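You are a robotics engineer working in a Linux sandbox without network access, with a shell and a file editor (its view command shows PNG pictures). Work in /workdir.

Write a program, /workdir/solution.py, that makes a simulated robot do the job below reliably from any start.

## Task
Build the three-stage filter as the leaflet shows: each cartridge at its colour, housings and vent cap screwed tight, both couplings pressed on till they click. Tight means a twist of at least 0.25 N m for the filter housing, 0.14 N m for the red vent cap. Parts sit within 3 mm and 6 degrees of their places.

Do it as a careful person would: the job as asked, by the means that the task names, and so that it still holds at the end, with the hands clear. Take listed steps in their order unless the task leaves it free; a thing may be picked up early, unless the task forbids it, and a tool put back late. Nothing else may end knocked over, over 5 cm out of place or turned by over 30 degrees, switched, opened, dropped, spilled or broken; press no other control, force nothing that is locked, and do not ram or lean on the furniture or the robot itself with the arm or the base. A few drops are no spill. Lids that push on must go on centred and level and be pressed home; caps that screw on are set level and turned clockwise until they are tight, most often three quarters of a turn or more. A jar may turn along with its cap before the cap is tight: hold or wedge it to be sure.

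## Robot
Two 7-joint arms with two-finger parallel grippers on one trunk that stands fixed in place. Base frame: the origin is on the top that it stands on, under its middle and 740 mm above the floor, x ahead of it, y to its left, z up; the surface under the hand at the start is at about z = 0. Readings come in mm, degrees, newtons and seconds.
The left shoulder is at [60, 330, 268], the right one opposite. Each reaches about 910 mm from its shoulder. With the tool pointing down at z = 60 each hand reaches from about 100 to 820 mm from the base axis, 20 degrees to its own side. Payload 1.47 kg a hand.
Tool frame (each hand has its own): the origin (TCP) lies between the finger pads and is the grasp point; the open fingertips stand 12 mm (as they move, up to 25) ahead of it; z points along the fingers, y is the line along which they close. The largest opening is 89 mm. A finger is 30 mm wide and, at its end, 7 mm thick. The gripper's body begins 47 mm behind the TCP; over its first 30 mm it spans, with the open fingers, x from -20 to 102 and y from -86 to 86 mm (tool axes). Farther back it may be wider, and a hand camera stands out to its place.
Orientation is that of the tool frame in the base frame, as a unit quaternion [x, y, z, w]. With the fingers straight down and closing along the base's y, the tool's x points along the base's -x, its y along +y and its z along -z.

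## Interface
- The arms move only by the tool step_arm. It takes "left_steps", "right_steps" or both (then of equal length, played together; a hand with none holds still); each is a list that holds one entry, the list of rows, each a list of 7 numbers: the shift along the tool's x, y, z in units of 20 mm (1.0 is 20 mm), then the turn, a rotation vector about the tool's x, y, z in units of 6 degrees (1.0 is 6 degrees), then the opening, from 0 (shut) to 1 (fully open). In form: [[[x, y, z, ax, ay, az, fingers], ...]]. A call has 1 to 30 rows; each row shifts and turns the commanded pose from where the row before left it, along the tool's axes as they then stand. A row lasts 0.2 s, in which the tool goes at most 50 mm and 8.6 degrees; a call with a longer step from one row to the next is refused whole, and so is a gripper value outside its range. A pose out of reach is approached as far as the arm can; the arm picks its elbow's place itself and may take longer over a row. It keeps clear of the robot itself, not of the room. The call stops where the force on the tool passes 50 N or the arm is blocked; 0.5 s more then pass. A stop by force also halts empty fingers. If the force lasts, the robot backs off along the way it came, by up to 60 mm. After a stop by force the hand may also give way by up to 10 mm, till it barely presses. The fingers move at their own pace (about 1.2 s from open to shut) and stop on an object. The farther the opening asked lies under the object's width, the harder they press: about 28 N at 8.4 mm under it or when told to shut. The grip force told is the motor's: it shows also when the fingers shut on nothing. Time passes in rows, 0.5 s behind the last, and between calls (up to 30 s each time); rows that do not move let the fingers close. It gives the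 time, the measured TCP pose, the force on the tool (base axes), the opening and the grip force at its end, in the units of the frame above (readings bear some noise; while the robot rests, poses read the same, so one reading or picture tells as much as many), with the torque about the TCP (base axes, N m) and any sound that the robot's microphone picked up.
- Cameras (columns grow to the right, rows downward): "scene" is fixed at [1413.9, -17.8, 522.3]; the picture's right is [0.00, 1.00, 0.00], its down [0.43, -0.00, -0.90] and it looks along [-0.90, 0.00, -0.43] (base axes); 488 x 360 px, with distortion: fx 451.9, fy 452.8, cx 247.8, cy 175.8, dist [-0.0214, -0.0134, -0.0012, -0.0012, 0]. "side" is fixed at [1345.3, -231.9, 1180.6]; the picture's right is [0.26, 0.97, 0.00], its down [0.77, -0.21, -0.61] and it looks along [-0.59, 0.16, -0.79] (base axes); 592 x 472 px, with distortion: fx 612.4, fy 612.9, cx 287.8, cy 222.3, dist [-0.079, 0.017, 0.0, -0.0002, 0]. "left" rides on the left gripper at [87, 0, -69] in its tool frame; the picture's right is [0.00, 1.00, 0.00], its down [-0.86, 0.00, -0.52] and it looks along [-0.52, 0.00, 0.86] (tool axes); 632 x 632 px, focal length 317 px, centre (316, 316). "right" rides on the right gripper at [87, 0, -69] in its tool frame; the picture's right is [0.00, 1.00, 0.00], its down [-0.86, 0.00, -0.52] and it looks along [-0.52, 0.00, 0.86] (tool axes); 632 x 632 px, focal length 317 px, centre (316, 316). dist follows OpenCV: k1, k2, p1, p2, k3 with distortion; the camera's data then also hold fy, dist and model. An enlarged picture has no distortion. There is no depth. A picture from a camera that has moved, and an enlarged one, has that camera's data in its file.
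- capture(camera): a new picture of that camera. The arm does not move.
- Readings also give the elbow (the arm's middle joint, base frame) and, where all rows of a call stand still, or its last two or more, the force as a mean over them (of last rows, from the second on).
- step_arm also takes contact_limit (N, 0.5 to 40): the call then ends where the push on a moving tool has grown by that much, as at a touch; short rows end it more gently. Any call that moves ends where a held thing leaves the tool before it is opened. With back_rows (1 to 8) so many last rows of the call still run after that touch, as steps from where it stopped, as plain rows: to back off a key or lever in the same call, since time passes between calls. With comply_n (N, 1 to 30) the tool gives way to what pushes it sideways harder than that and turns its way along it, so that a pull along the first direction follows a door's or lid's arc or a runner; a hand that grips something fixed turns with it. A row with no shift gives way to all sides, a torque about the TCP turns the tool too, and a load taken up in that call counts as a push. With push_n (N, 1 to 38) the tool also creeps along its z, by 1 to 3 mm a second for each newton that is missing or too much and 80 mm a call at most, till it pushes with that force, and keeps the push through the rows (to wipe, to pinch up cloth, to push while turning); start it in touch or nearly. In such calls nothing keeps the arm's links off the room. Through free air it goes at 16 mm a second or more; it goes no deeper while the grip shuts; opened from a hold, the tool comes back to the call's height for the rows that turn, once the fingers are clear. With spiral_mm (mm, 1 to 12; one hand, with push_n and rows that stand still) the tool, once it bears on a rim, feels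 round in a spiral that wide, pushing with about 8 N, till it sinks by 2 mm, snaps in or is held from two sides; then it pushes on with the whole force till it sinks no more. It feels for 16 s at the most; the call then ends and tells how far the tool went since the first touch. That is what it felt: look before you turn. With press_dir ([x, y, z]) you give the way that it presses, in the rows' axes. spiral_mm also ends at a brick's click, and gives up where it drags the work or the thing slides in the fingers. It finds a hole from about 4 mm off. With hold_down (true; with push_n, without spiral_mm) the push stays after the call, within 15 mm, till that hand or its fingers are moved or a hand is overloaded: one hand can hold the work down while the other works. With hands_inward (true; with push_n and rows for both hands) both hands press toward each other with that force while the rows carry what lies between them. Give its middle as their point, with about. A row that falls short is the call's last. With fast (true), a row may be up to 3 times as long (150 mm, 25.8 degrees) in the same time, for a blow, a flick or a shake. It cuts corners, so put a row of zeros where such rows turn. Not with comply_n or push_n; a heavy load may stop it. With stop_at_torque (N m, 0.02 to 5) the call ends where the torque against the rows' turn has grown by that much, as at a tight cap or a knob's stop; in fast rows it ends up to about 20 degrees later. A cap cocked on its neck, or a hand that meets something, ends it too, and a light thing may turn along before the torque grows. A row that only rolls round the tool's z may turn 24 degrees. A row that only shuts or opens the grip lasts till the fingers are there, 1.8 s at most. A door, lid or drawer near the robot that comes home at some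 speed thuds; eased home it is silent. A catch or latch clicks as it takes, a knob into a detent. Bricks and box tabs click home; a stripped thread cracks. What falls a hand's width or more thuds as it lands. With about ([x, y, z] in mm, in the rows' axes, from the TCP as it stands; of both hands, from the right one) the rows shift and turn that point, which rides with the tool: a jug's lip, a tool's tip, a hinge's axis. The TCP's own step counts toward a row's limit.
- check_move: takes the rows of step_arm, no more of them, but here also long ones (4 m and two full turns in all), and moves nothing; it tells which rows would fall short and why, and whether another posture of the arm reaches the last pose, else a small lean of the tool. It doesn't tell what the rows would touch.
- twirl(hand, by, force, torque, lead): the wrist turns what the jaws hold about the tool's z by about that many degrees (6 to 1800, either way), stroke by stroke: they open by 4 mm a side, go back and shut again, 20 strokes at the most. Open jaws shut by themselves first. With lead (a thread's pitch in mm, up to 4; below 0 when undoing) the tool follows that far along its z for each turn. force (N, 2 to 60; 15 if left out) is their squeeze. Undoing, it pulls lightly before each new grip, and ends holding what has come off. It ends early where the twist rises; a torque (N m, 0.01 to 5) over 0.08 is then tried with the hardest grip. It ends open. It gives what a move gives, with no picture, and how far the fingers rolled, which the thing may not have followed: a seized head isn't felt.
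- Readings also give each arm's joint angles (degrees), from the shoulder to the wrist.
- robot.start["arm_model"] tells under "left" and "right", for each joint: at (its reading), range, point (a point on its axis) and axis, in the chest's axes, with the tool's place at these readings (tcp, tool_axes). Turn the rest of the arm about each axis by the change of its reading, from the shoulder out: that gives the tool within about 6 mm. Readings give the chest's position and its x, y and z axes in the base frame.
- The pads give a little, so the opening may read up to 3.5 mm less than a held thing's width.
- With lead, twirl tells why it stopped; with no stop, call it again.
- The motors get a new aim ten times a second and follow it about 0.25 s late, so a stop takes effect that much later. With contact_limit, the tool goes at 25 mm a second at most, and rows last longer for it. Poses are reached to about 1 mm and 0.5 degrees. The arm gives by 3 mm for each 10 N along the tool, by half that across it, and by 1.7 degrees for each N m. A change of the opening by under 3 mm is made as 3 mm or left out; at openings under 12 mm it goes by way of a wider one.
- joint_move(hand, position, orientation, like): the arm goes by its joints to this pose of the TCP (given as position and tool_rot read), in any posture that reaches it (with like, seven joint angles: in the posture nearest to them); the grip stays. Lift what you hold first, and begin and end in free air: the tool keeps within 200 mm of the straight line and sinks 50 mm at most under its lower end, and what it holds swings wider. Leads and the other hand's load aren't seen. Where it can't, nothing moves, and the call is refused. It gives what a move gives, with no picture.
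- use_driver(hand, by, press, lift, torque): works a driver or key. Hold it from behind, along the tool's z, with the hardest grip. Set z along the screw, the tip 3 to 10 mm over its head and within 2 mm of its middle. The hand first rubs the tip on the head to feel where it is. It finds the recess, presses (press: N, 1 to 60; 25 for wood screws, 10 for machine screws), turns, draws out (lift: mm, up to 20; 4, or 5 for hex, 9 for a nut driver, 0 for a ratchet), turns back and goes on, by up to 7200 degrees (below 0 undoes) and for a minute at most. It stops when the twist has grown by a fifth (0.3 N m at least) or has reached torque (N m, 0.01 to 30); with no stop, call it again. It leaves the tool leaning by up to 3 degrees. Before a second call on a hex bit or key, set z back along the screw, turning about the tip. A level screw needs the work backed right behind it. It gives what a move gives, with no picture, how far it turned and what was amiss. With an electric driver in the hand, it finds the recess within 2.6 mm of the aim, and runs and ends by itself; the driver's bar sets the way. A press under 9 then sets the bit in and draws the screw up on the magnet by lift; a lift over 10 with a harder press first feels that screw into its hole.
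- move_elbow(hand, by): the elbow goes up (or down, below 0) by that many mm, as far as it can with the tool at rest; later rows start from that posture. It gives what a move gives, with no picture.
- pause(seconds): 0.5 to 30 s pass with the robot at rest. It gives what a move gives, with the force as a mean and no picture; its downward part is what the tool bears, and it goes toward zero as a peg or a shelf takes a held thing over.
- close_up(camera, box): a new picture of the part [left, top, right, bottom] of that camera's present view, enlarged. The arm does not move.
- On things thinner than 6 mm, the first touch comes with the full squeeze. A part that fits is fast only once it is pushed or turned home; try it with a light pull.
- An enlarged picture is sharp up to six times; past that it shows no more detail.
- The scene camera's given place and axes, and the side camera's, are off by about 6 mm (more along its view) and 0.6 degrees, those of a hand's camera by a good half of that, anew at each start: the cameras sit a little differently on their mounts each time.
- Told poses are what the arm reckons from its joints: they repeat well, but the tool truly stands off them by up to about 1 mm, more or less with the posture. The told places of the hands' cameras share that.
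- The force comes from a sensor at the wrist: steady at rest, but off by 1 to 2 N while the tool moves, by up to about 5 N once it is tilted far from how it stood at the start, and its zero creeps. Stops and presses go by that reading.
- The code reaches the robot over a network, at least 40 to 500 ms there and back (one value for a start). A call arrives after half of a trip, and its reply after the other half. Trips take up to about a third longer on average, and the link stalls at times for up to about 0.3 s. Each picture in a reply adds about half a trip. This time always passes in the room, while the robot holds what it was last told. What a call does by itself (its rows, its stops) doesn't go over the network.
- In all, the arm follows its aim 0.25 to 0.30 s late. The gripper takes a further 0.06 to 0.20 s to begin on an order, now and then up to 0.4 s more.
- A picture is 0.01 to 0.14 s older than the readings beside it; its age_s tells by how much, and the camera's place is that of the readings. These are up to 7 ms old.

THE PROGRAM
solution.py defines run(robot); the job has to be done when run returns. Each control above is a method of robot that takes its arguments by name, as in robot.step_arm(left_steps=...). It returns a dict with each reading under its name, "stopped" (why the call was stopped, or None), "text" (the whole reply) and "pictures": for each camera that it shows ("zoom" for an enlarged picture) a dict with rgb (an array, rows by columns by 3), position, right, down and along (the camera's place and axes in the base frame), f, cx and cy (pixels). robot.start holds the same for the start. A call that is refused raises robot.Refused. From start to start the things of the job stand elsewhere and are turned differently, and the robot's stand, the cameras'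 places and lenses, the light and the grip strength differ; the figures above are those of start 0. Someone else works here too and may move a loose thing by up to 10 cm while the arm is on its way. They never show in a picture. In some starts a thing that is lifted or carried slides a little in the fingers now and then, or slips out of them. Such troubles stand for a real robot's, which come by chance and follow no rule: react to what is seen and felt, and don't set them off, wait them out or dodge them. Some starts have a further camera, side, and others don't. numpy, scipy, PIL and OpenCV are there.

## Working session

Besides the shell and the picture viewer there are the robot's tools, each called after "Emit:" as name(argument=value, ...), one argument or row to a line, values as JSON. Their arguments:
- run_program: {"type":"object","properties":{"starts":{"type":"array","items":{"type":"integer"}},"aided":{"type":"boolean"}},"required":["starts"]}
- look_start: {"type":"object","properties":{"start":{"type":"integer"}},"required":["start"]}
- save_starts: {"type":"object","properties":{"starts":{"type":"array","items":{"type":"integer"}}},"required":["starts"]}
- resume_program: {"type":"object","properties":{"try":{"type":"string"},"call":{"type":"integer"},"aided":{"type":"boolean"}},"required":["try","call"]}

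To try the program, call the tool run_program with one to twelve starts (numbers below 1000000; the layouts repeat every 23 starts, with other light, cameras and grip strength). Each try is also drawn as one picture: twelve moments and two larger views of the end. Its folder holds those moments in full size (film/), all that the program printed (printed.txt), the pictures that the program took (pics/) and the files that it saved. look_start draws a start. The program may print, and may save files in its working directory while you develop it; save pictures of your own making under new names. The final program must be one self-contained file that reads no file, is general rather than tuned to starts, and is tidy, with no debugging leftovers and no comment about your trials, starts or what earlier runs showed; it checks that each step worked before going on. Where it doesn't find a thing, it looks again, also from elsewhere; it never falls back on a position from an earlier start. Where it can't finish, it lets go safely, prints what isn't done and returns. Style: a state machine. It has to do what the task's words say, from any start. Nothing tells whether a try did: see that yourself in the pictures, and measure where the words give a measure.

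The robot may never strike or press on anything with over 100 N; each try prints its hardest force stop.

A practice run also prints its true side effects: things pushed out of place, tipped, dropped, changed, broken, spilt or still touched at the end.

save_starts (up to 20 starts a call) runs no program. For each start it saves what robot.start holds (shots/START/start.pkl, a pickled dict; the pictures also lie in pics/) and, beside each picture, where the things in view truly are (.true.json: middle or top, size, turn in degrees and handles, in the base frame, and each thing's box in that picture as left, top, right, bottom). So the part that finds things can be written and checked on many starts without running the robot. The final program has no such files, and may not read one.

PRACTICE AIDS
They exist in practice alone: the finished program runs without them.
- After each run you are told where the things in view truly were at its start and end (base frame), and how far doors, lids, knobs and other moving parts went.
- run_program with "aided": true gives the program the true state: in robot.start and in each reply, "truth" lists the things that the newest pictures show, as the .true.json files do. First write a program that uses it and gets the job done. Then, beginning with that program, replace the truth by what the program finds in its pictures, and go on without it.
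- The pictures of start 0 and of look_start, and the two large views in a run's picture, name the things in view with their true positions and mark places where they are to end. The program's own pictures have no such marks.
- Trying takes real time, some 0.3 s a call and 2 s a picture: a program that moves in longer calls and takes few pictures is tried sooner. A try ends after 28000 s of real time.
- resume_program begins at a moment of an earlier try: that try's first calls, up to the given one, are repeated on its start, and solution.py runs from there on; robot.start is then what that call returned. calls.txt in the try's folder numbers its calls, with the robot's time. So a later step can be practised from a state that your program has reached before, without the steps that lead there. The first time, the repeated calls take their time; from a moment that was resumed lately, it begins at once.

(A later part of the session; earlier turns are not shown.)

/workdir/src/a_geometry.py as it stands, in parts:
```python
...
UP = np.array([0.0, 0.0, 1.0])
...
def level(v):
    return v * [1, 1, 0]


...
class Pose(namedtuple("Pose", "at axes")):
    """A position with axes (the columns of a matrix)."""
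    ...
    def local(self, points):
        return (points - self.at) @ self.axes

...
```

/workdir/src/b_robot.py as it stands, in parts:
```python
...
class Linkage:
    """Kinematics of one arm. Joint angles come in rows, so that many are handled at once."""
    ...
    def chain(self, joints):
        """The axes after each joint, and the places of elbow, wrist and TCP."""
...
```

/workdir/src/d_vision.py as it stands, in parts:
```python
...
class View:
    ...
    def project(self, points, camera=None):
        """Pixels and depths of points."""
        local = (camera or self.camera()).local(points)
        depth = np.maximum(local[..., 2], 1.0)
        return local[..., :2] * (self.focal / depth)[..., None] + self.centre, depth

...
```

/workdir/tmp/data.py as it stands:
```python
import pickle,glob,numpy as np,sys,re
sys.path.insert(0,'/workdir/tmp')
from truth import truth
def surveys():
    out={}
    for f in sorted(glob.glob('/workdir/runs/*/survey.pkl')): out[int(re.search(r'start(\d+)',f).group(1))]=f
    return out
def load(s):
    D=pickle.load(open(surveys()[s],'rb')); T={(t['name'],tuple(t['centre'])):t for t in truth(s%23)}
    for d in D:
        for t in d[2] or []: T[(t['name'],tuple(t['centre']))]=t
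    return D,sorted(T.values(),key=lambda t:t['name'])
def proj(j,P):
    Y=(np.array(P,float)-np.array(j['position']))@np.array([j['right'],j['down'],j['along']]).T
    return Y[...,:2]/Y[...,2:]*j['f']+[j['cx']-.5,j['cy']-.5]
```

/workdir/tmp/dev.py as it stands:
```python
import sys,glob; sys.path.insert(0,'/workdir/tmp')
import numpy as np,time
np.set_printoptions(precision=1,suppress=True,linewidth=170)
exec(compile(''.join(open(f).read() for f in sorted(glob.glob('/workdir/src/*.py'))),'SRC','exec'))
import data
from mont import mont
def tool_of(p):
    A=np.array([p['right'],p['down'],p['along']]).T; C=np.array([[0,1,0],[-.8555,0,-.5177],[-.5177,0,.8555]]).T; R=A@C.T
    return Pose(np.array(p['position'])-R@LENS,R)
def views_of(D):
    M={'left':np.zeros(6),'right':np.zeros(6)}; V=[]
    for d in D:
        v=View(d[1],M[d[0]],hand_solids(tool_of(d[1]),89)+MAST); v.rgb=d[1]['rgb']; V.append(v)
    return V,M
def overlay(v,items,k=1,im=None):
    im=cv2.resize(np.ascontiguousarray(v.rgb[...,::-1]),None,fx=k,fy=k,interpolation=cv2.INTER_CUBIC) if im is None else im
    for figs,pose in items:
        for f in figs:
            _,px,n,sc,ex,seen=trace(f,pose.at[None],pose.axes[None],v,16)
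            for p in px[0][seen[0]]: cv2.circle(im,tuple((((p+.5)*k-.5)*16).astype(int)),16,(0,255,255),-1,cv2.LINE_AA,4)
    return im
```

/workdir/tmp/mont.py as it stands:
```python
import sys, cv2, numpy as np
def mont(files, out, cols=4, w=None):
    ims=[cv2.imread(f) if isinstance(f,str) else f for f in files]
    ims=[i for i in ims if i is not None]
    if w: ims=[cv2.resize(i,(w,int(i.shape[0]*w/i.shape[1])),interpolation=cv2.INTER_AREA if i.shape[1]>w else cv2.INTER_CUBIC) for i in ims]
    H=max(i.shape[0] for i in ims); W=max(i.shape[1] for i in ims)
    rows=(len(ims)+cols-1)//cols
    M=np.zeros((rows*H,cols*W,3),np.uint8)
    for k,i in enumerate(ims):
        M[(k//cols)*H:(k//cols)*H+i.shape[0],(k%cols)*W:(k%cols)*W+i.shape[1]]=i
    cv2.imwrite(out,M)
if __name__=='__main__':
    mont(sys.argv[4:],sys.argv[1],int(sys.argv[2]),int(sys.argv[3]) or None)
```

Emit:
run_program(
  starts=[14,16,17,18,19,20,21,22],
  aided=true,
)

```text
start 14: the program ran to its end; ended at 31 s after 29 calls; force stops 0; side effects: none; picture: runs/030_start14/film.png
truly, at the start (base frame, mm): red seal ring middle [141.0, -198.0, 21.0], turned -40.0 degrees; white sediment cartridge middle [319.0, 109.0, 42.0], turned 29.0 degrees; red seal ring middle [206.0, -253.0, 21.0], turned -40.0 degrees; black carbon cartridge middle [82.0, -89.0, 42.0], turned 101.0 degrees; red seal ring middle [271.0, -307.0, 21.0], turned -40.0 degrees; orange ceramic cartridge middle [97.0, -6.0, 42.0], turned -88.0 degrees; filter housing middle [699.0, -375.0, 29.0], turned -177.0 degrees; filter housing middle [616.0, -497.0, 29.0], turned -133.0 degrees; filter housing middle [464.0, -438.0, 29.0], turned 40.0 degrees; blue hose coupling middle [231.0,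 67.0, 13.0], turned 167.0 degrees; green hose coupling middle [90.0, 134.0, 13.0], turned 98.0 degrees; red vent cap middle [234.0, -448.0, 10.0], turned 47.0 degrees; filter leaflet middle [589.0, -54.0, 133.0], turned -40.0 degrees; seal board middle [206.0, -253.0, 11.0], turned -40.0 degrees
truly, at the end (base frame, mm): red seal ring middle [141.0, -198.0, 21.0], turned -40.0 degrees; white sediment cartridge middle [319.0, 109.0, 42.0], turned 29.0 degrees; red seal ring middle [206.0, -253.0, 21.0], turned -40.0 degrees; black carbon cartridge middle [82.0, -89.0, 42.0], turned 101.0 degrees; red seal ring middle [271.0, -307.0, 21.0], turned -40.0 degrees; orange ceramic cartridge middle [97.0, -6.0, 42.0], turned -88.0 degrees; filter housing middle [699.0, -375.0, 29.0], turned -177.0 degrees; filter housing middle [616.0, -497.0, 29.0], turned -133.0 degrees; filter housing middle [464.0, -438.0, 29.0], turned 40.0 degrees; blue hose coupling middle [231.0, 67.0, 13.0], turned 167.0 degrees; green hose coupling middle [90.0, 134.0, 13.0], turned 98.0 degrees; red vent cap middle [234.0, -448.0, 10.0], turned 47.0 degrees

start 16: the program ran to its end; ended at 35 s after 29 calls; force stops 0; side effects: none; picture: runs/030_start16/film.png
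truly, at the start (base frame, mm): red seal ring middle [373.0, -139.0, 21.0], turned -31.0 degrees; white sediment cartridge middle [108.0, -127.0, 42.0], turned -14.0 degrees; red seal ring middle [446.0, -183.0, 21.0], turned -31.0 degrees; black carbon cartridge middle [263.0, -228.0, 42.0], turned -112.0 degrees; red seal ring middle [519.0, -228.0, 21.0], turned -31.0 degrees; orange ceramic cartridge middle [207.0, -42.0, 42.0], turned 132.0 degrees; filter housing middle [804.0, -49.0, 29.0], turned -173.0 degrees; filter housing middle [803.0, -217.0, 29.0], turned 117.0 degrees; filter housing middle [640.0, -238.0, 29.0], turned 113.0 degrees; blue hose coupling middle [185.0, 189.0, 13.0], turned -11.0 degrees; green hose coupling middle [212.0, 93.0, 24.0], turned -16.0 degrees; red vent cap middle [626.0, -133.0, 10.0], turned 16.0 degrees; filter leaflet middle [559.0, 188.0, 133.0], turned 14.0 degrees; seal board middle [446.0, -183.0, 11.0], turned -31.0 degrees
truly, at the end (base frame, mm): red seal ring middle [373.0, -139.0, 21.0], turned -31.0 degrees; white sediment cartridge middle [108.0, -127.0, 42.0], turned -14.0 degrees; red seal ring middle [446.0, -183.0, 21.0], turned -31.0 degrees; black carbon cartridge middle [263.0, -228.0, 42.0], turned -112.0 degrees; red seal ring middle [519.0, -228.0, 21.0], turned -31.0 degrees; orange ceramic cartridge middle [207.0, -42.0, 42.0], turned 132.0 degrees; filter housing middle [804.0, -49.0, 29.0], turned -173.0 degrees; filter housing middle [803.0, -217.0, 29.0], turned 117.0 degrees; filter housing middle [640.0, -238.0, 29.0], turned 113.0 degrees; blue hose coupling middle [185.0, 189.0, 13.0], turned -11.0 degrees; green hose coupling middle [212.0, 93.0, 24.0], turned -16.0 degrees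; red vent cap middle [626.0, -133.0, 10.0], turned 16.0 degrees

start 17: the program ran to its end; ended at 31 s after 28 calls; force stops 0; side effects: none; picture: runs/030_start17/film.png
truly, at the start (base frame, mm): red seal ring middle [547.0, 160.0, 21.0], turned -160.0 degrees; white sediment cartridge middle [849.0, 127.0, 42.0], turned -164.0 degrees; red seal ring middle [467.0, 131.0, 21.0], turned -160.0 degrees; black carbon cartridge middle [687.0, 222.0, 42.0], turned -122.0 degrees; red seal ring middle [387.0, 103.0, 21.0], turned -160.0 degrees; orange ceramic cartridge middle [712.0, 102.0, 42.0], turned -45.0 degrees; filter housing middle [131.0, 4.0, 29.0], turned -161.0 degrees; filter housing middle [60.0, 175.0, 29.0], turned 87.0 degrees; filter housing middle [232.0, 148.0, 29.0], turned 104.0 degrees; blue hose coupling middle [767.0, -71.0, 13.0], turned -161.0 degrees; green hose coupling middle [828.0, -13.0, 24.0], turned -160.0 degrees; red vent cap middle [402.0, 262.0, 10.0], turned -100.0 degrees; filter leaflet middle [460.0, -192.0, 133.0], turned 160.0 degrees; seal board middle [467.0, 131.0, 11.0], turned -160.0 degrees
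truly, at the end (base frame, mm): red seal ring middle [547.0, 160.0, 21.0], turned -160.0 degrees; white sediment cartridge middle [849.0, 127.0, 42.0], turned -164.0 degrees; red seal ring middle [467.0, 131.0, 21.0], turned -160.0 degrees; black carbon cartridge middle [687.0, 222.0, 42.0], turned -122.0 degrees; red seal ring middle [387.0, 103.0, 21.0], turned -160.0 degrees; orange ceramic cartridge middle [712.0, 102.0, 42.0], turned -45.0 degrees; filter housing middle [131.0, 4.0, 29.0], turned -161.0 degrees; filter housing middle [60.0, 175.0, 29.0], turned 87.0 degrees; filter housing middle [232.0, 148.0, 29.0], turned 104.0 degrees; blue hose coupling middle [767.0, -71.0, 13.0], turned -161.0 degrees; green hose coupling middle [828.0, -13.0, 24.0], turned -160.0 degrees; red vent cap middle [402.0, 262.0, 10.0], turned -100.0 degrees

start 18: the program ran to its end; ended at 33 s after 29 calls; force stops 0; side effects: none; picture: runs/030_start18/film.png
truly, at the start (base frame, mm): red seal ring middle [366.0, -104.0, 21.0], turned -11.0 degrees; white sediment cartridge middle [67.0, -91.0, 42.0], turned 19.0 degrees; red seal ring middle [450.0, -121.0, 21.0], turned -11.0 degrees; black carbon cartridge middle [272.0, -76.0, 42.0], turned -14.0 degrees; red seal ring middle [533.0, -138.0, 21.0], turned -11.0 degrees; orange ceramic cartridge middle [159.0, -42.0, 42.0], turned -86.0 degrees; filter housing middle [760.0, 151.0, 29.0], turned 165.0 degrees; filter housing middle [768.0, 39.0, 29.0], turned 18.0 degrees; filter housing middle [779.0, -59.0, 29.0], turned -176.0 degrees; blue hose coupling middle [298.0, 172.0, 13.0], turned 38.0 degrees; green hose coupling middle [133.0, 42.0, 13.0], turned 145.0 degrees; red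 vent cap middle [578.0, -30.0, 10.0], turned -180.0 degrees; seal board middle [450.0, -121.0, 11.0], turned -11.0 degrees; filter leaflet middle [449.0, 326.0, 133.0], turned -3.0 degrees
truly, at the end (base frame, mm): red seal ring middle [366.0, -104.0, 21.0], turned -11.0 degrees; white sediment cartridge middle [67.0, -91.0, 42.0], turned 19.0 degrees; red seal ring middle [450.0, -121.0, 21.0], turned -11.0 degrees; black carbon cartridge middle [272.0, -76.0, 42.0], turned -14.0 degrees; red seal ring middle [533.0, -138.0, 21.0], turned -11.0 degrees; orange ceramic cartridge middle [159.0, -42.0, 42.0], turned -86.0 degrees; filter housing middle [760.0, 151.0, 29.0], turned 165.0 degrees; filter housing middle [768.0, 39.0, 29.0], turned 18.0 degrees; filter housing middle [779.0, -59.0, 29.0], turned -176.0 degrees; blue hose coupling middle [298.0, 172.0, 13.0], turned 38.0 degrees; green hose coupling middle [133.0, 42.0, 13.0], turned 145.0 degrees; red vent cap middle [578.0, -30.0, 10.0], turned -180.0 degrees; filter leaflet middle [449.0, 326.0, 133.0], turned -3.0 degrees

start 19: the program ran to its end; ended at 46 s after 30 calls; force stops 0; side effects: none; picture: runs/030_start19/film.png
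truly, at the start (base frame, mm): red seal ring middle [245.0, -189.0, 21.0], turned -44.0 degrees; white sediment cartridge middle [106.0, 162.0, 42.0], turned 151.0 degrees; red seal ring middle [306.0, -248.0, 21.0], turned -44.0 degrees; black carbon cartridge middle [101.0, -187.0, 42.0], turned -87.0 degrees; red seal ring middle [368.0, -306.0, 21.0], turned -44.0 degrees; orange ceramic cartridge middle [141.0, -17.0, 42.0], turned 119.0 degrees; filter housing middle [672.0, -436.0, 29.0], turned 89.0 degrees; filter housing middle [550.0, -524.0, 29.0], turned -110.0 degrees; filter housing middle [406.0, -494.0, 29.0], turned -107.0 degrees; blue hose coupling middle [158.0, 104.0, 13.0], turned 102.0 degrees; green hose coupling middle [243.0, 56.0, 13.0], turned 143.0 degrees; red vent cap middle [359.0, -422.0, 10.0], turned 120.0 degrees; filter leaflet middle [565.0, 31.0, 133.0], turned -46.0 degrees; seal board middle [306.0, -248.0, 11.0], turned -44.0 degrees
truly, at the end (base frame, mm): red seal ring middle [245.0, -189.0, 21.0], turned -44.0 degrees; white sediment cartridge middle [106.0, 162.0, 42.0], turned 151.0 degrees; red seal ring middle [306.0, -248.0, 21.0], turned -44.0 degrees; black carbon cartridge middle [101.0, -187.0, 42.0], turned -87.0 degrees; red seal ring middle [368.0, -306.0, 21.0], turned -44.0 degrees; orange ceramic cartridge middle [141.0, -17.0, 42.0], turned 119.0 degrees; filter housing middle [672.0, -436.0, 29.0], turned 89.0 degrees; filter housing middle [550.0, -524.0, 29.0], turned -110.0 degrees; filter housing middle [406.0, -494.0, 29.0], turned -107.0 degrees; blue hose coupling middle [158.0, 104.0, 13.0], turned 102.0 degrees; green hose coupling middle [243.0, 56.0, 13.0], turned 143.0 degrees;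 red vent cap middle [359.0, -422.0, 10.0], turned 120.0 degrees

start 20: the program ran to its end; ended at 43 s after 31 calls; force stops 0; side effects: none; picture: runs/030_start20/film.png
truly, at the start (base frame, mm): red seal ring middle [402.0, -127.0, 21.0], turned 8.0 degrees; white sediment cartridge middle [164.0, -179.0, 42.0], turned 116.0 degrees; red seal ring middle [486.0, -116.0, 21.0], turned 8.0 degrees; black carbon cartridge middle [404.0, -222.0, 42.0], turned 138.0 degrees; red seal ring middle [571.0, -104.0, 21.0], turned 8.0 degrees; orange ceramic cartridge middle [278.0, -19.0, 42.0], turned -20.0 degrees; filter housing middle [825.0, 5.0, 29.0], turned -2.0 degrees; filter housing middle [844.0, -114.0, 29.0], turned 56.0 degrees; filter housing middle [665.0, -45.0, 57.0], turned -6.0 degrees; blue hose coupling middle [256.0, 119.0, 13.0], turned -19.0 degrees; green hose coupling middle [258.0, 232.0, 13.0], turned 8.0 degrees; red vent cap middle [637.0, -216.0, 10.0], turned -125.0 degrees; filter leaflet middle [563.0, 256.0, 133.0], turned 1.0 degrees; seal board middle [486.0, -116.0, 11.0], turned 8.0 degrees
truly, at the end (base frame, mm): red seal ring middle [402.0, -127.0, 21.0], turned 8.0 degrees; white sediment cartridge middle [164.0, -179.0, 42.0], turned 116.0 degrees; red seal ring middle [486.0, -116.0, 21.0], turned 8.0 degrees; black carbon cartridge middle [404.0, -222.0, 42.0], turned 138.0 degrees; red seal ring middle [571.0, -104.0, 21.0], turned 8.0 degrees; orange ceramic cartridge middle [278.0, -19.0, 42.0], turned -20.0 degrees; filter housing middle [825.0, 5.0, 29.0], turned -2.0 degrees; filter housing middle [844.0, -114.0, 29.0], turned 56.0 degrees; filter housing middle [665.0,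 -45.0, 57.0], turned -6.0 degrees; blue hose coupling middle [256.0, 119.0, 13.0], turned -19.0 degrees; green hose coupling middle [258.0, 232.0, 13.0], turned 8.0 degrees; red vent cap middle [637.0, -216.0, 10.0], turned -125.0 degrees

start 21: the program ran to its end; ended at 46 s after 30 calls; force stops 0; side effects: none; picture: runs/030_start21/film.png
truly, at the start (base frame, mm): red seal ring middle [362.0, -181.0, 21.0], turned 8.0 degrees; white sediment cartridge middle [85.0, -28.0, 42.0], turned -5.0 degrees; red seal ring middle [446.0, -170.0, 21.0], turned 8.0 degrees; black carbon cartridge middle [348.0, -339.0, 42.0], turned 120.0 degrees; red seal ring middle [530.0, -158.0, 21.0], turned 8.0 degrees; orange ceramic cartridge middle [256.0, -81.0, 42.0], turned -98.0 degrees; filter housing middle [808.0, -68.0, 29.0], turned 128.0 degrees; filter housing middle [895.0, -183.0, 29.0], turned -179.0 degrees; filter housing middle [734.0, -230.0, 29.0], turned -170.0 degrees; blue hose coupling middle [177.0, -6.0, 13.0], turned -107.0 degrees; green hose coupling middle [144.0, 108.0, 13.0], turned 154.0 degrees; red vent cap middle [633.0, -241.0, 10.0], turned -24.0 degrees; filter leaflet middle [463.0, 142.0, 133.0], turned 4.0 degrees; seal board middle [446.0, -170.0, 11.0], turned 8.0 degrees
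truly, at the end (base frame, mm): red seal ring middle [362.0, -181.0, 21.0], turned 8.0 degrees; white sediment cartridge middle [85.0, -28.0, 42.0], turned -5.0 degrees; red seal ring middle [446.0, -170.0, 21.0], turned 8.0 degrees; black carbon cartridge middle [348.0, -339.0, 42.0], turned 120.0 degrees; red seal ring middle [530.0, -158.0, 21.0], turned 8.0 degrees; orange ceramic cartridge middle [256.0, -81.0, 42.0], turned -98.0 degrees; filter housing middle [808.0, -68.0, 29.0], turned 128.0 degrees; filter housing middle [895.0, -183.0, 29.0], turned -179.0 degrees; filter housing middle [734.0, -230.0, 29.0], turned -170.0 degrees; blue hose coupling middle [177.0, -6.0, 13.0], turned -107.0 degrees; green hose coupling middle [144.0, 108.0, 13.0], turned 154.0 degrees; red vent cap middle [633.0, -241.0, 10.0], turned -24.0 degrees

start 22: the program ran to its end; ended at 34 s after 29 calls; force stops 0; side effects: none; picture: runs/030_start22/film.png
truly, at the start (base frame, mm): red seal ring middle [429.0, -91.0, 21.0], turned -5.0 degrees; white sediment cartridge middle [93.0, -17.0, 42.0], turned -22.0 degrees; red seal ring middle [513.0, -98.0, 21.0], turned -5.0 degrees; black carbon cartridge middle [290.0, -136.0, 42.0], turned 151.0 degrees; red seal ring middle [598.0, -104.0, 21.0], turned -5.0 degrees; orange ceramic cartridge middle [289.0, -214.0, 42.0], turned -177.0 degrees; filter housing middle [824.0, -17.0, 29.0], turned 44.0 degrees; filter housing middle [851.0, -206.0, 29.0], turned -20.0 degrees; filter housing middle [626.0, -321.0, 29.0], turned 169.0 degrees; blue hose coupling middle [183.0, 135.0, 13.0], turned -88.0 degrees; green hose coupling middle [137.0, 62.0, 13.0], turned -108.0 degrees; red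 vent cap middle [568.0, -237.0, 10.0], turned -24.0 degrees; filter leaflet middle [564.0, 237.0, 133.0], turned -14.0 degrees; seal board middle [513.0, -98.0, 11.0], turned -5.0 degrees
truly, at the end (base frame, mm): red seal ring middle [429.0, -91.0, 21.0], turned -5.0 degrees; white sediment cartridge middle [93.0, -17.0, 42.0], turned -22.0 degrees; red seal ring middle [513.0, -98.0, 21.0], turned -5.0 degrees; black carbon cartridge middle [290.0, -136.0, 42.0], turned 151.0 degrees; red seal ring middle [598.0, -104.0, 21.0], turned -5.0 degrees; orange ceramic cartridge middle [289.0, -214.0, 42.0], turned -177.0 degrees; filter housing middle [824.0, -17.0, 29.0], turned 44.0 degrees; filter housing middle [851.0, -206.0, 29.0], turned -20.0 degrees; filter housing middle [626.0, -321.0, 29.0], turned 169.0 degrees; blue hose coupling middle [183.0, 135.0, 13.0], turned -88.0 degrees; green hose coupling middle [137.0, 62.0, 13.0], turned -108.0 degrees; red vent cap middle [568.0, -237.0, 10.0], turned -24.0 degrees
```

```bash
cd /workdir/tmp; cat > t6.py <<'E'
from dev import *
def body(L,q):
    axes,elbow,wrist,tcp=L.chain(q); S=L.shoulder
    B=[(level(S)+UP*z,47) for z in (40,100,160)]
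    B+=[(S+axes[0]@[0,y,z],r) for y,z,r in SH0]
    B+=[(S+axes[1]@[0,y,z],r) for y,z,r in SH1]
    B+=[(S+axes[2]@[x,y,z],r) for x,y,z,r in SH2]
    B+=[(wrist+axes[3]@[x,y,z],r) for x,y,z,r in SH3]
    return B
SH0=[(0,-60,52),(0,0,55)]; SH1=[(70,0,55),(60,70,55),(20,140,55),(0,190,52)]; SH2=[(52.5,0,293,55)]; SH3=[]
ims=[]
for s,idx in((15,0),(15,3),(15,4),(14,4),(27,0),(27,3)):
    D,T=data.load(s); V,M=views_of(D); v=V[idx]; rd=D[idx][3]; k=1.4
    im=overlay(v,[],k)
    for side in('left','right'):
        L=Linkage(side); q=np.array(rd[side+'_joint angles'])
        print(s,idx,side,q)
        for c,r in body(L,q):
            px,d=v.project(c)
            if d>60: cv2.circle(im,tuple((px*k).astype(int)),int(r*v.focal/d*k),(0,0,255),1,cv2.LINE_AA)
    ims.append(im[200:])
mont(ims,'o.png',2)
E
python3 t6.py
```

```text
Traceback (most recent call last):
  File "/workdir/tmp/t6.py", line 13, in <module>
    D,T=data.load(s); V,M=views_of(D); v=V[idx]; rd=D[idx][3]; k=1.4
                                                    ~~~~~~^^^
IndexError: tuple index out of range
```

View /workdir/tmp/o.png

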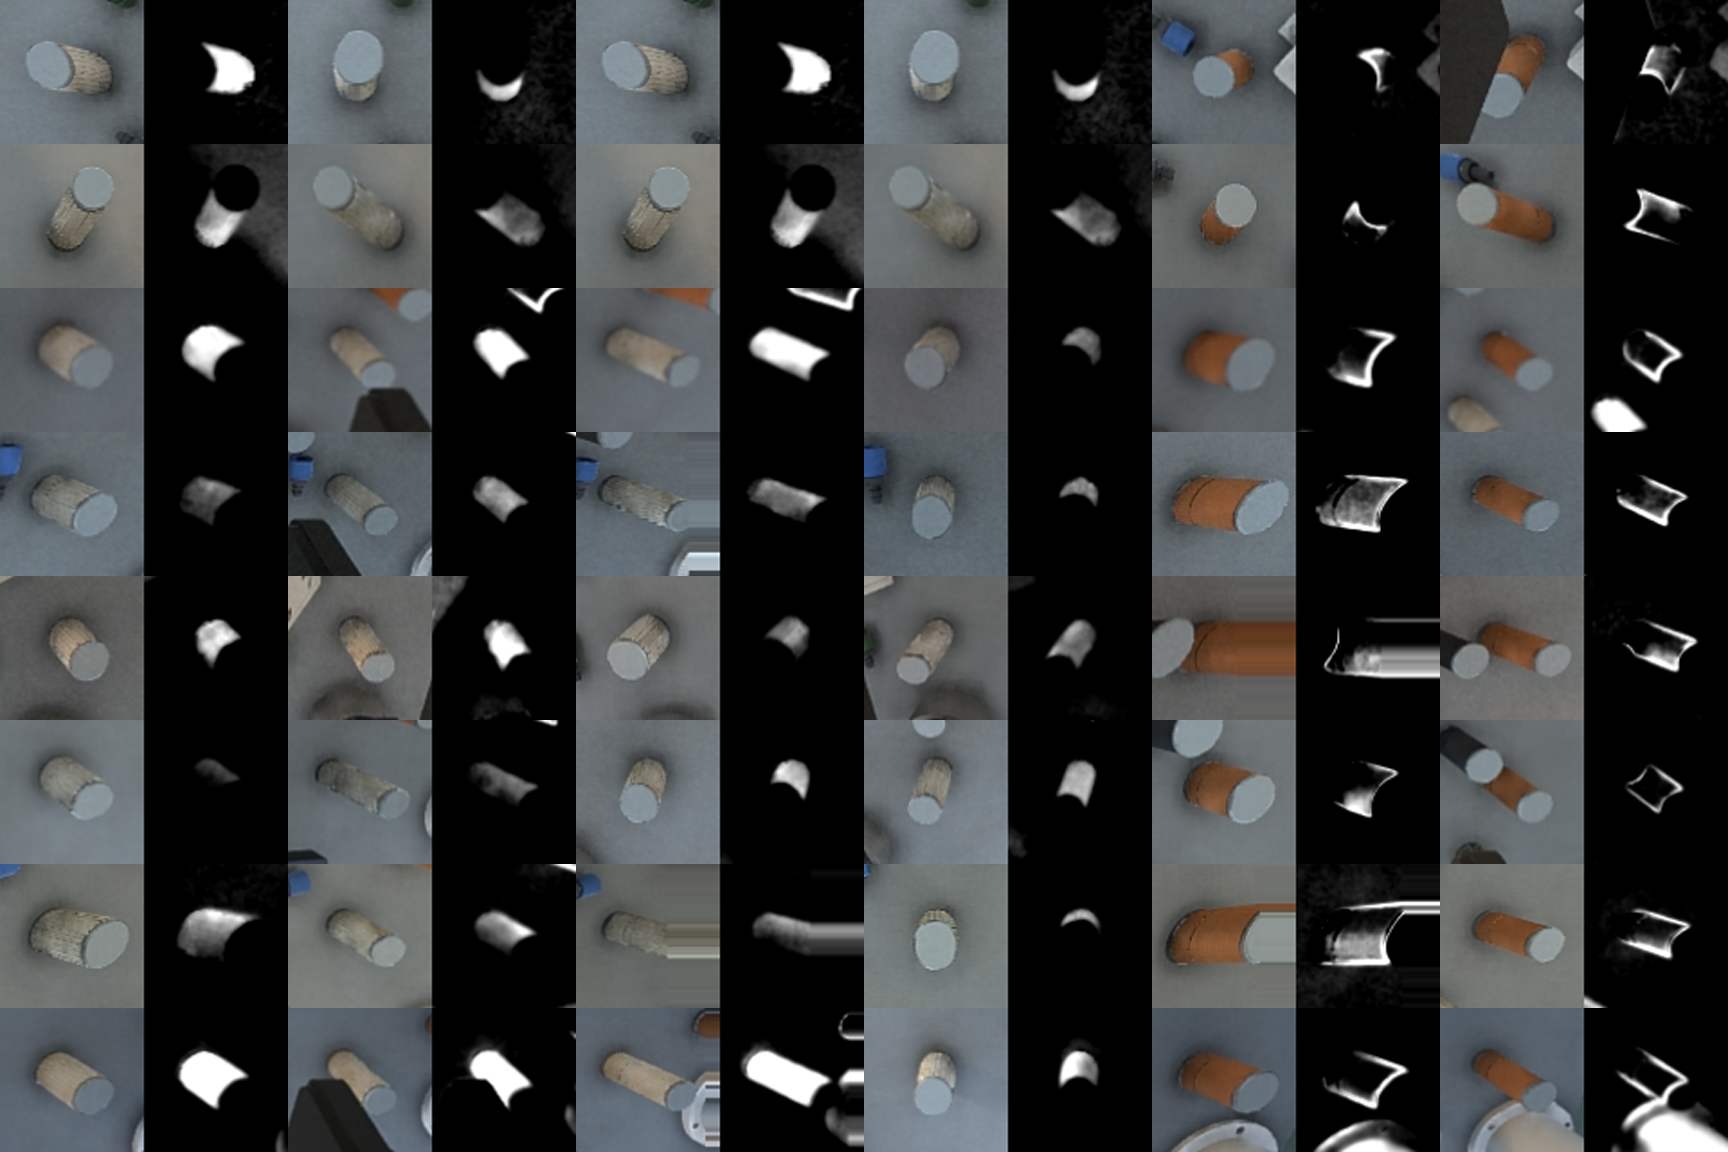

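```bash
cd /workdir/tmp; sed -i 's/((15,0),(15,3),(15,4),(14,4),(27,0),(27,3))/((14,0),(14,1),(14,4),(14,5))/' t6.py; sed -i 's/k=1.4/k=1.2/; s/im\[200:\]/im[150:]/' t6.py; python3 t6.py
```

```text
14 0 left [ 35.6 -32.5   0.5  92.5   6.6 124.2  40. ]
14 0 right [-56.7 -30.6  27.4 109.4  13.7  98.1 149.2]
14 1 left [ 17.  -24.5   0.5  97.2  -0.6  95.9  17.8]
14 1 right [-56.7 -30.6  27.4 109.4  13.7  98.1 149.2]
14 4 left [-11.8 -30.8 -16.9 106.5   4.1  93.6 -25.7]
14 4 right [ 34.8 -32.6   0.9  92.4   6.9 124.2  39.7]
14 5 left [-11.8 -30.7 -16.9 106.5   4.1  93.6 -25.7]
14 5 right [ 17.5 -24.3   0.   97.   -0.5  96.   17.8]
```

View /workdir/tmp/o.png

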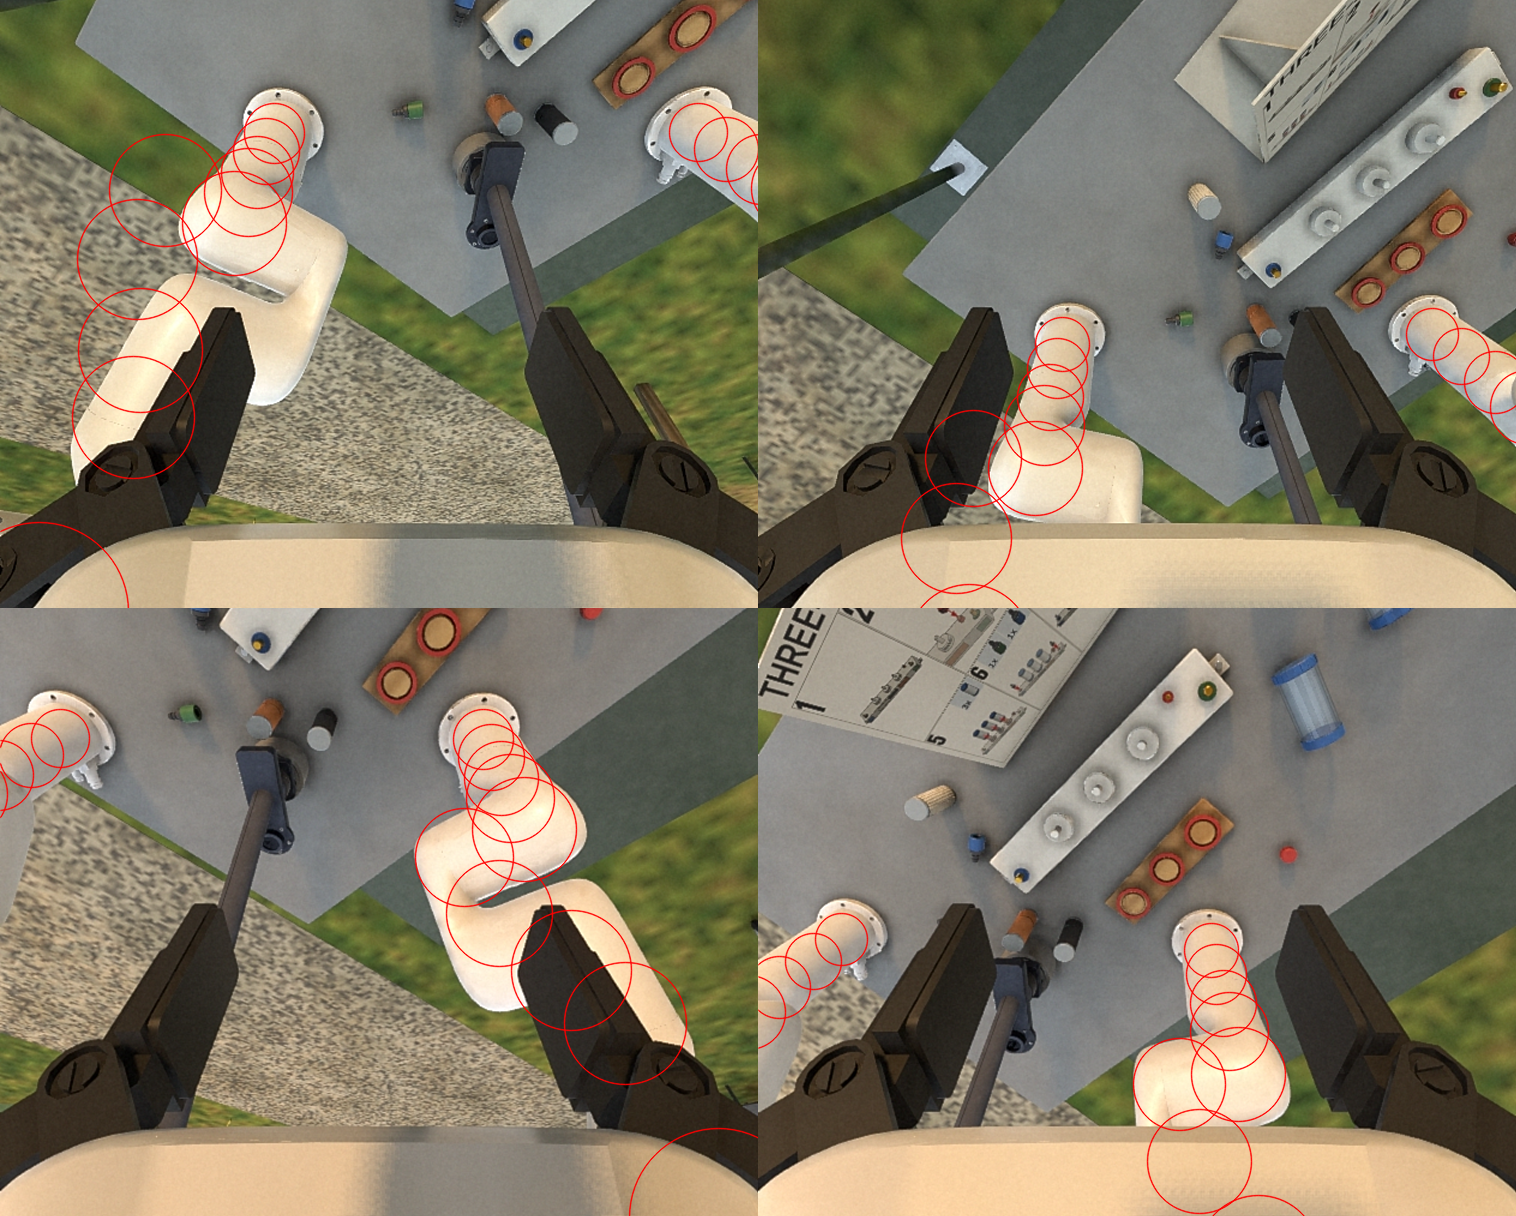

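```bash
cd /workdir/tmp; python3 - <<'E'
from dev import *
import pickle
S=set()
for s in range(40):
    d=pickle.load(open(f'/workdir/shots/{s}/start.pkl','rb'))
    for h in('left','right'):
        p=d['pictures'][h]; t=Pose(np.array(d[h+'_position']),Rotation.from_quat(d[h+'_tool_rot']).as_matrix())
        S.add((tuple(np.round(t.local(np.array(p['position']))).astype(int).tolist()),tuple(np.round(np.array(p['along'])@t.axes,2).tolist()),p['rgb'].shape,round(p['f']),round(p['cx']),round(p['cy']),'dist' in p))
for x in sorted(S): print(x)
print(d.keys())
print([ (np.round(pickle.load(open(f'/workdir/shots/{s}/start.pkl','rb'))['left_position']).tolist(),np.round(pickle.load(open(f'/workdir/shots/{s}/start.pkl','rb'))['right_position']).tolist()) for s in (0,2,8,14,15,17,19)])
E
```

```text
((84, 0, -68), (-0.52, -0.0, 0.86), (632, 632, 3), 317, 316, 316, False)
((85, 0, -70), (-0.52, 0.0, 0.86), (632, 632, 3), 317, 316, 316, False)
((86, -1, -70), (-0.52, -0.0, 0.86), (632, 632, 3), 317, 316, 316, False)
((86, 0, -70), (-0.52, -0.0, 0.86), (632, 632, 3), 317, 316, 316, False)
((86, 0, -69), (-0.52, 0.0, 0.86), (632, 632, 3), 317, 316, 316, False)
((86, 1, -71), (-0.52, -0.0, 0.86), (632, 632, 3), 317, 316, 316, False)
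((86, 1, -70), (-0.52, 0.0, 0.86), (632, 632, 3), 317, 316, 316, False)
((86, 1, -70), (-0.51, -0.0, 0.86), (632, 632, 3), 317, 316, 316, False)
((86, 2, -70), (-0.52, -0.0, 0.86), (632, 632, 3), 317, 316, 316, False)
((87, -1, -70), (-0.52, -0.0, 0.85), (632, 632, 3), 317, 316, 316, False)
((87, -1, -70), (-0.52, -0.0, 0.86), (632, 632, 3), 317, 316, 316, False)
((87, 0, -70), (-0.52, -0.0, 0.86), (632, 632, 3), 317, 316, 316, False)
((87, 1, -70), (-0.52, -0.0, 0.85), (632, 632, 3), 317, 316, 316, False)
((87, 1, -70), (-0.52, 0.0, 0.86), (632, 632, 3), 317, 316, 316, False)
((88, -1, -71), (-0.52, 0.0, 0.86), (632, 632, 3), 317, 316, 316, False)
((88, -1, -70), (-0.52, -0.0, 0.85), (632, 632, 3), 317, 316, 316, False)
((88, -1, -70), (-0.52, -0.0, 0.86), (632, 632, 3), 317, 316, 316, False)
((88, 0, -70), (-0.52, -0.0, 0.86), (632, 632, 3), 317, 316, 316, False)
((88, 1, -70), (-0.52, -0.0, 0.86), (632, 632, 3), 317, 316, 316, False)
((88, 2, -70), (-0.52, -0.0, 0.86), (632, 632, 3), 317, 316, 316, False)
((90, 0, -69), (-0.52, 0.0, 0.86), (632, 632, 3), 317, 316, 316, False)
dict_keys(['stopped', 'text', 't', 'left_position', 'left_tool_rot', 'left_contact_force', 'left_torque', 'left_opening', 'left_gripper_force', 'left_joint angles', 'left_elbow', 'right_position', 'right_tool_rot', 'right_contact_force', 'right_torque', 'right_opening', 'right_gripper_force', 'right_joint angles', 'right_elbow', 'chest position', 'chest axes', 'pictures', 'arm_model'])
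[([437.0, 152.0, 287.0], [550.0, -330.0, 287.0]), ([384.0, 258.0, 313.0], [446.0, -124.0, 282.0]), ([462.0, -34.0, 278.0], [379.0, -491.0, 377.0]), ([463.0, -6.0, 375.0], [378.0, -417.0, 339.0]), ([361.0, 538.0, 377.0], [390.0, 33.0, 308.0]), ([343.0, 189.0, 372.0], [370.0, -129.0, 369.0]), ([320.0, -27.0, 377.0], [440.0, -499.0, 290.0])]
```

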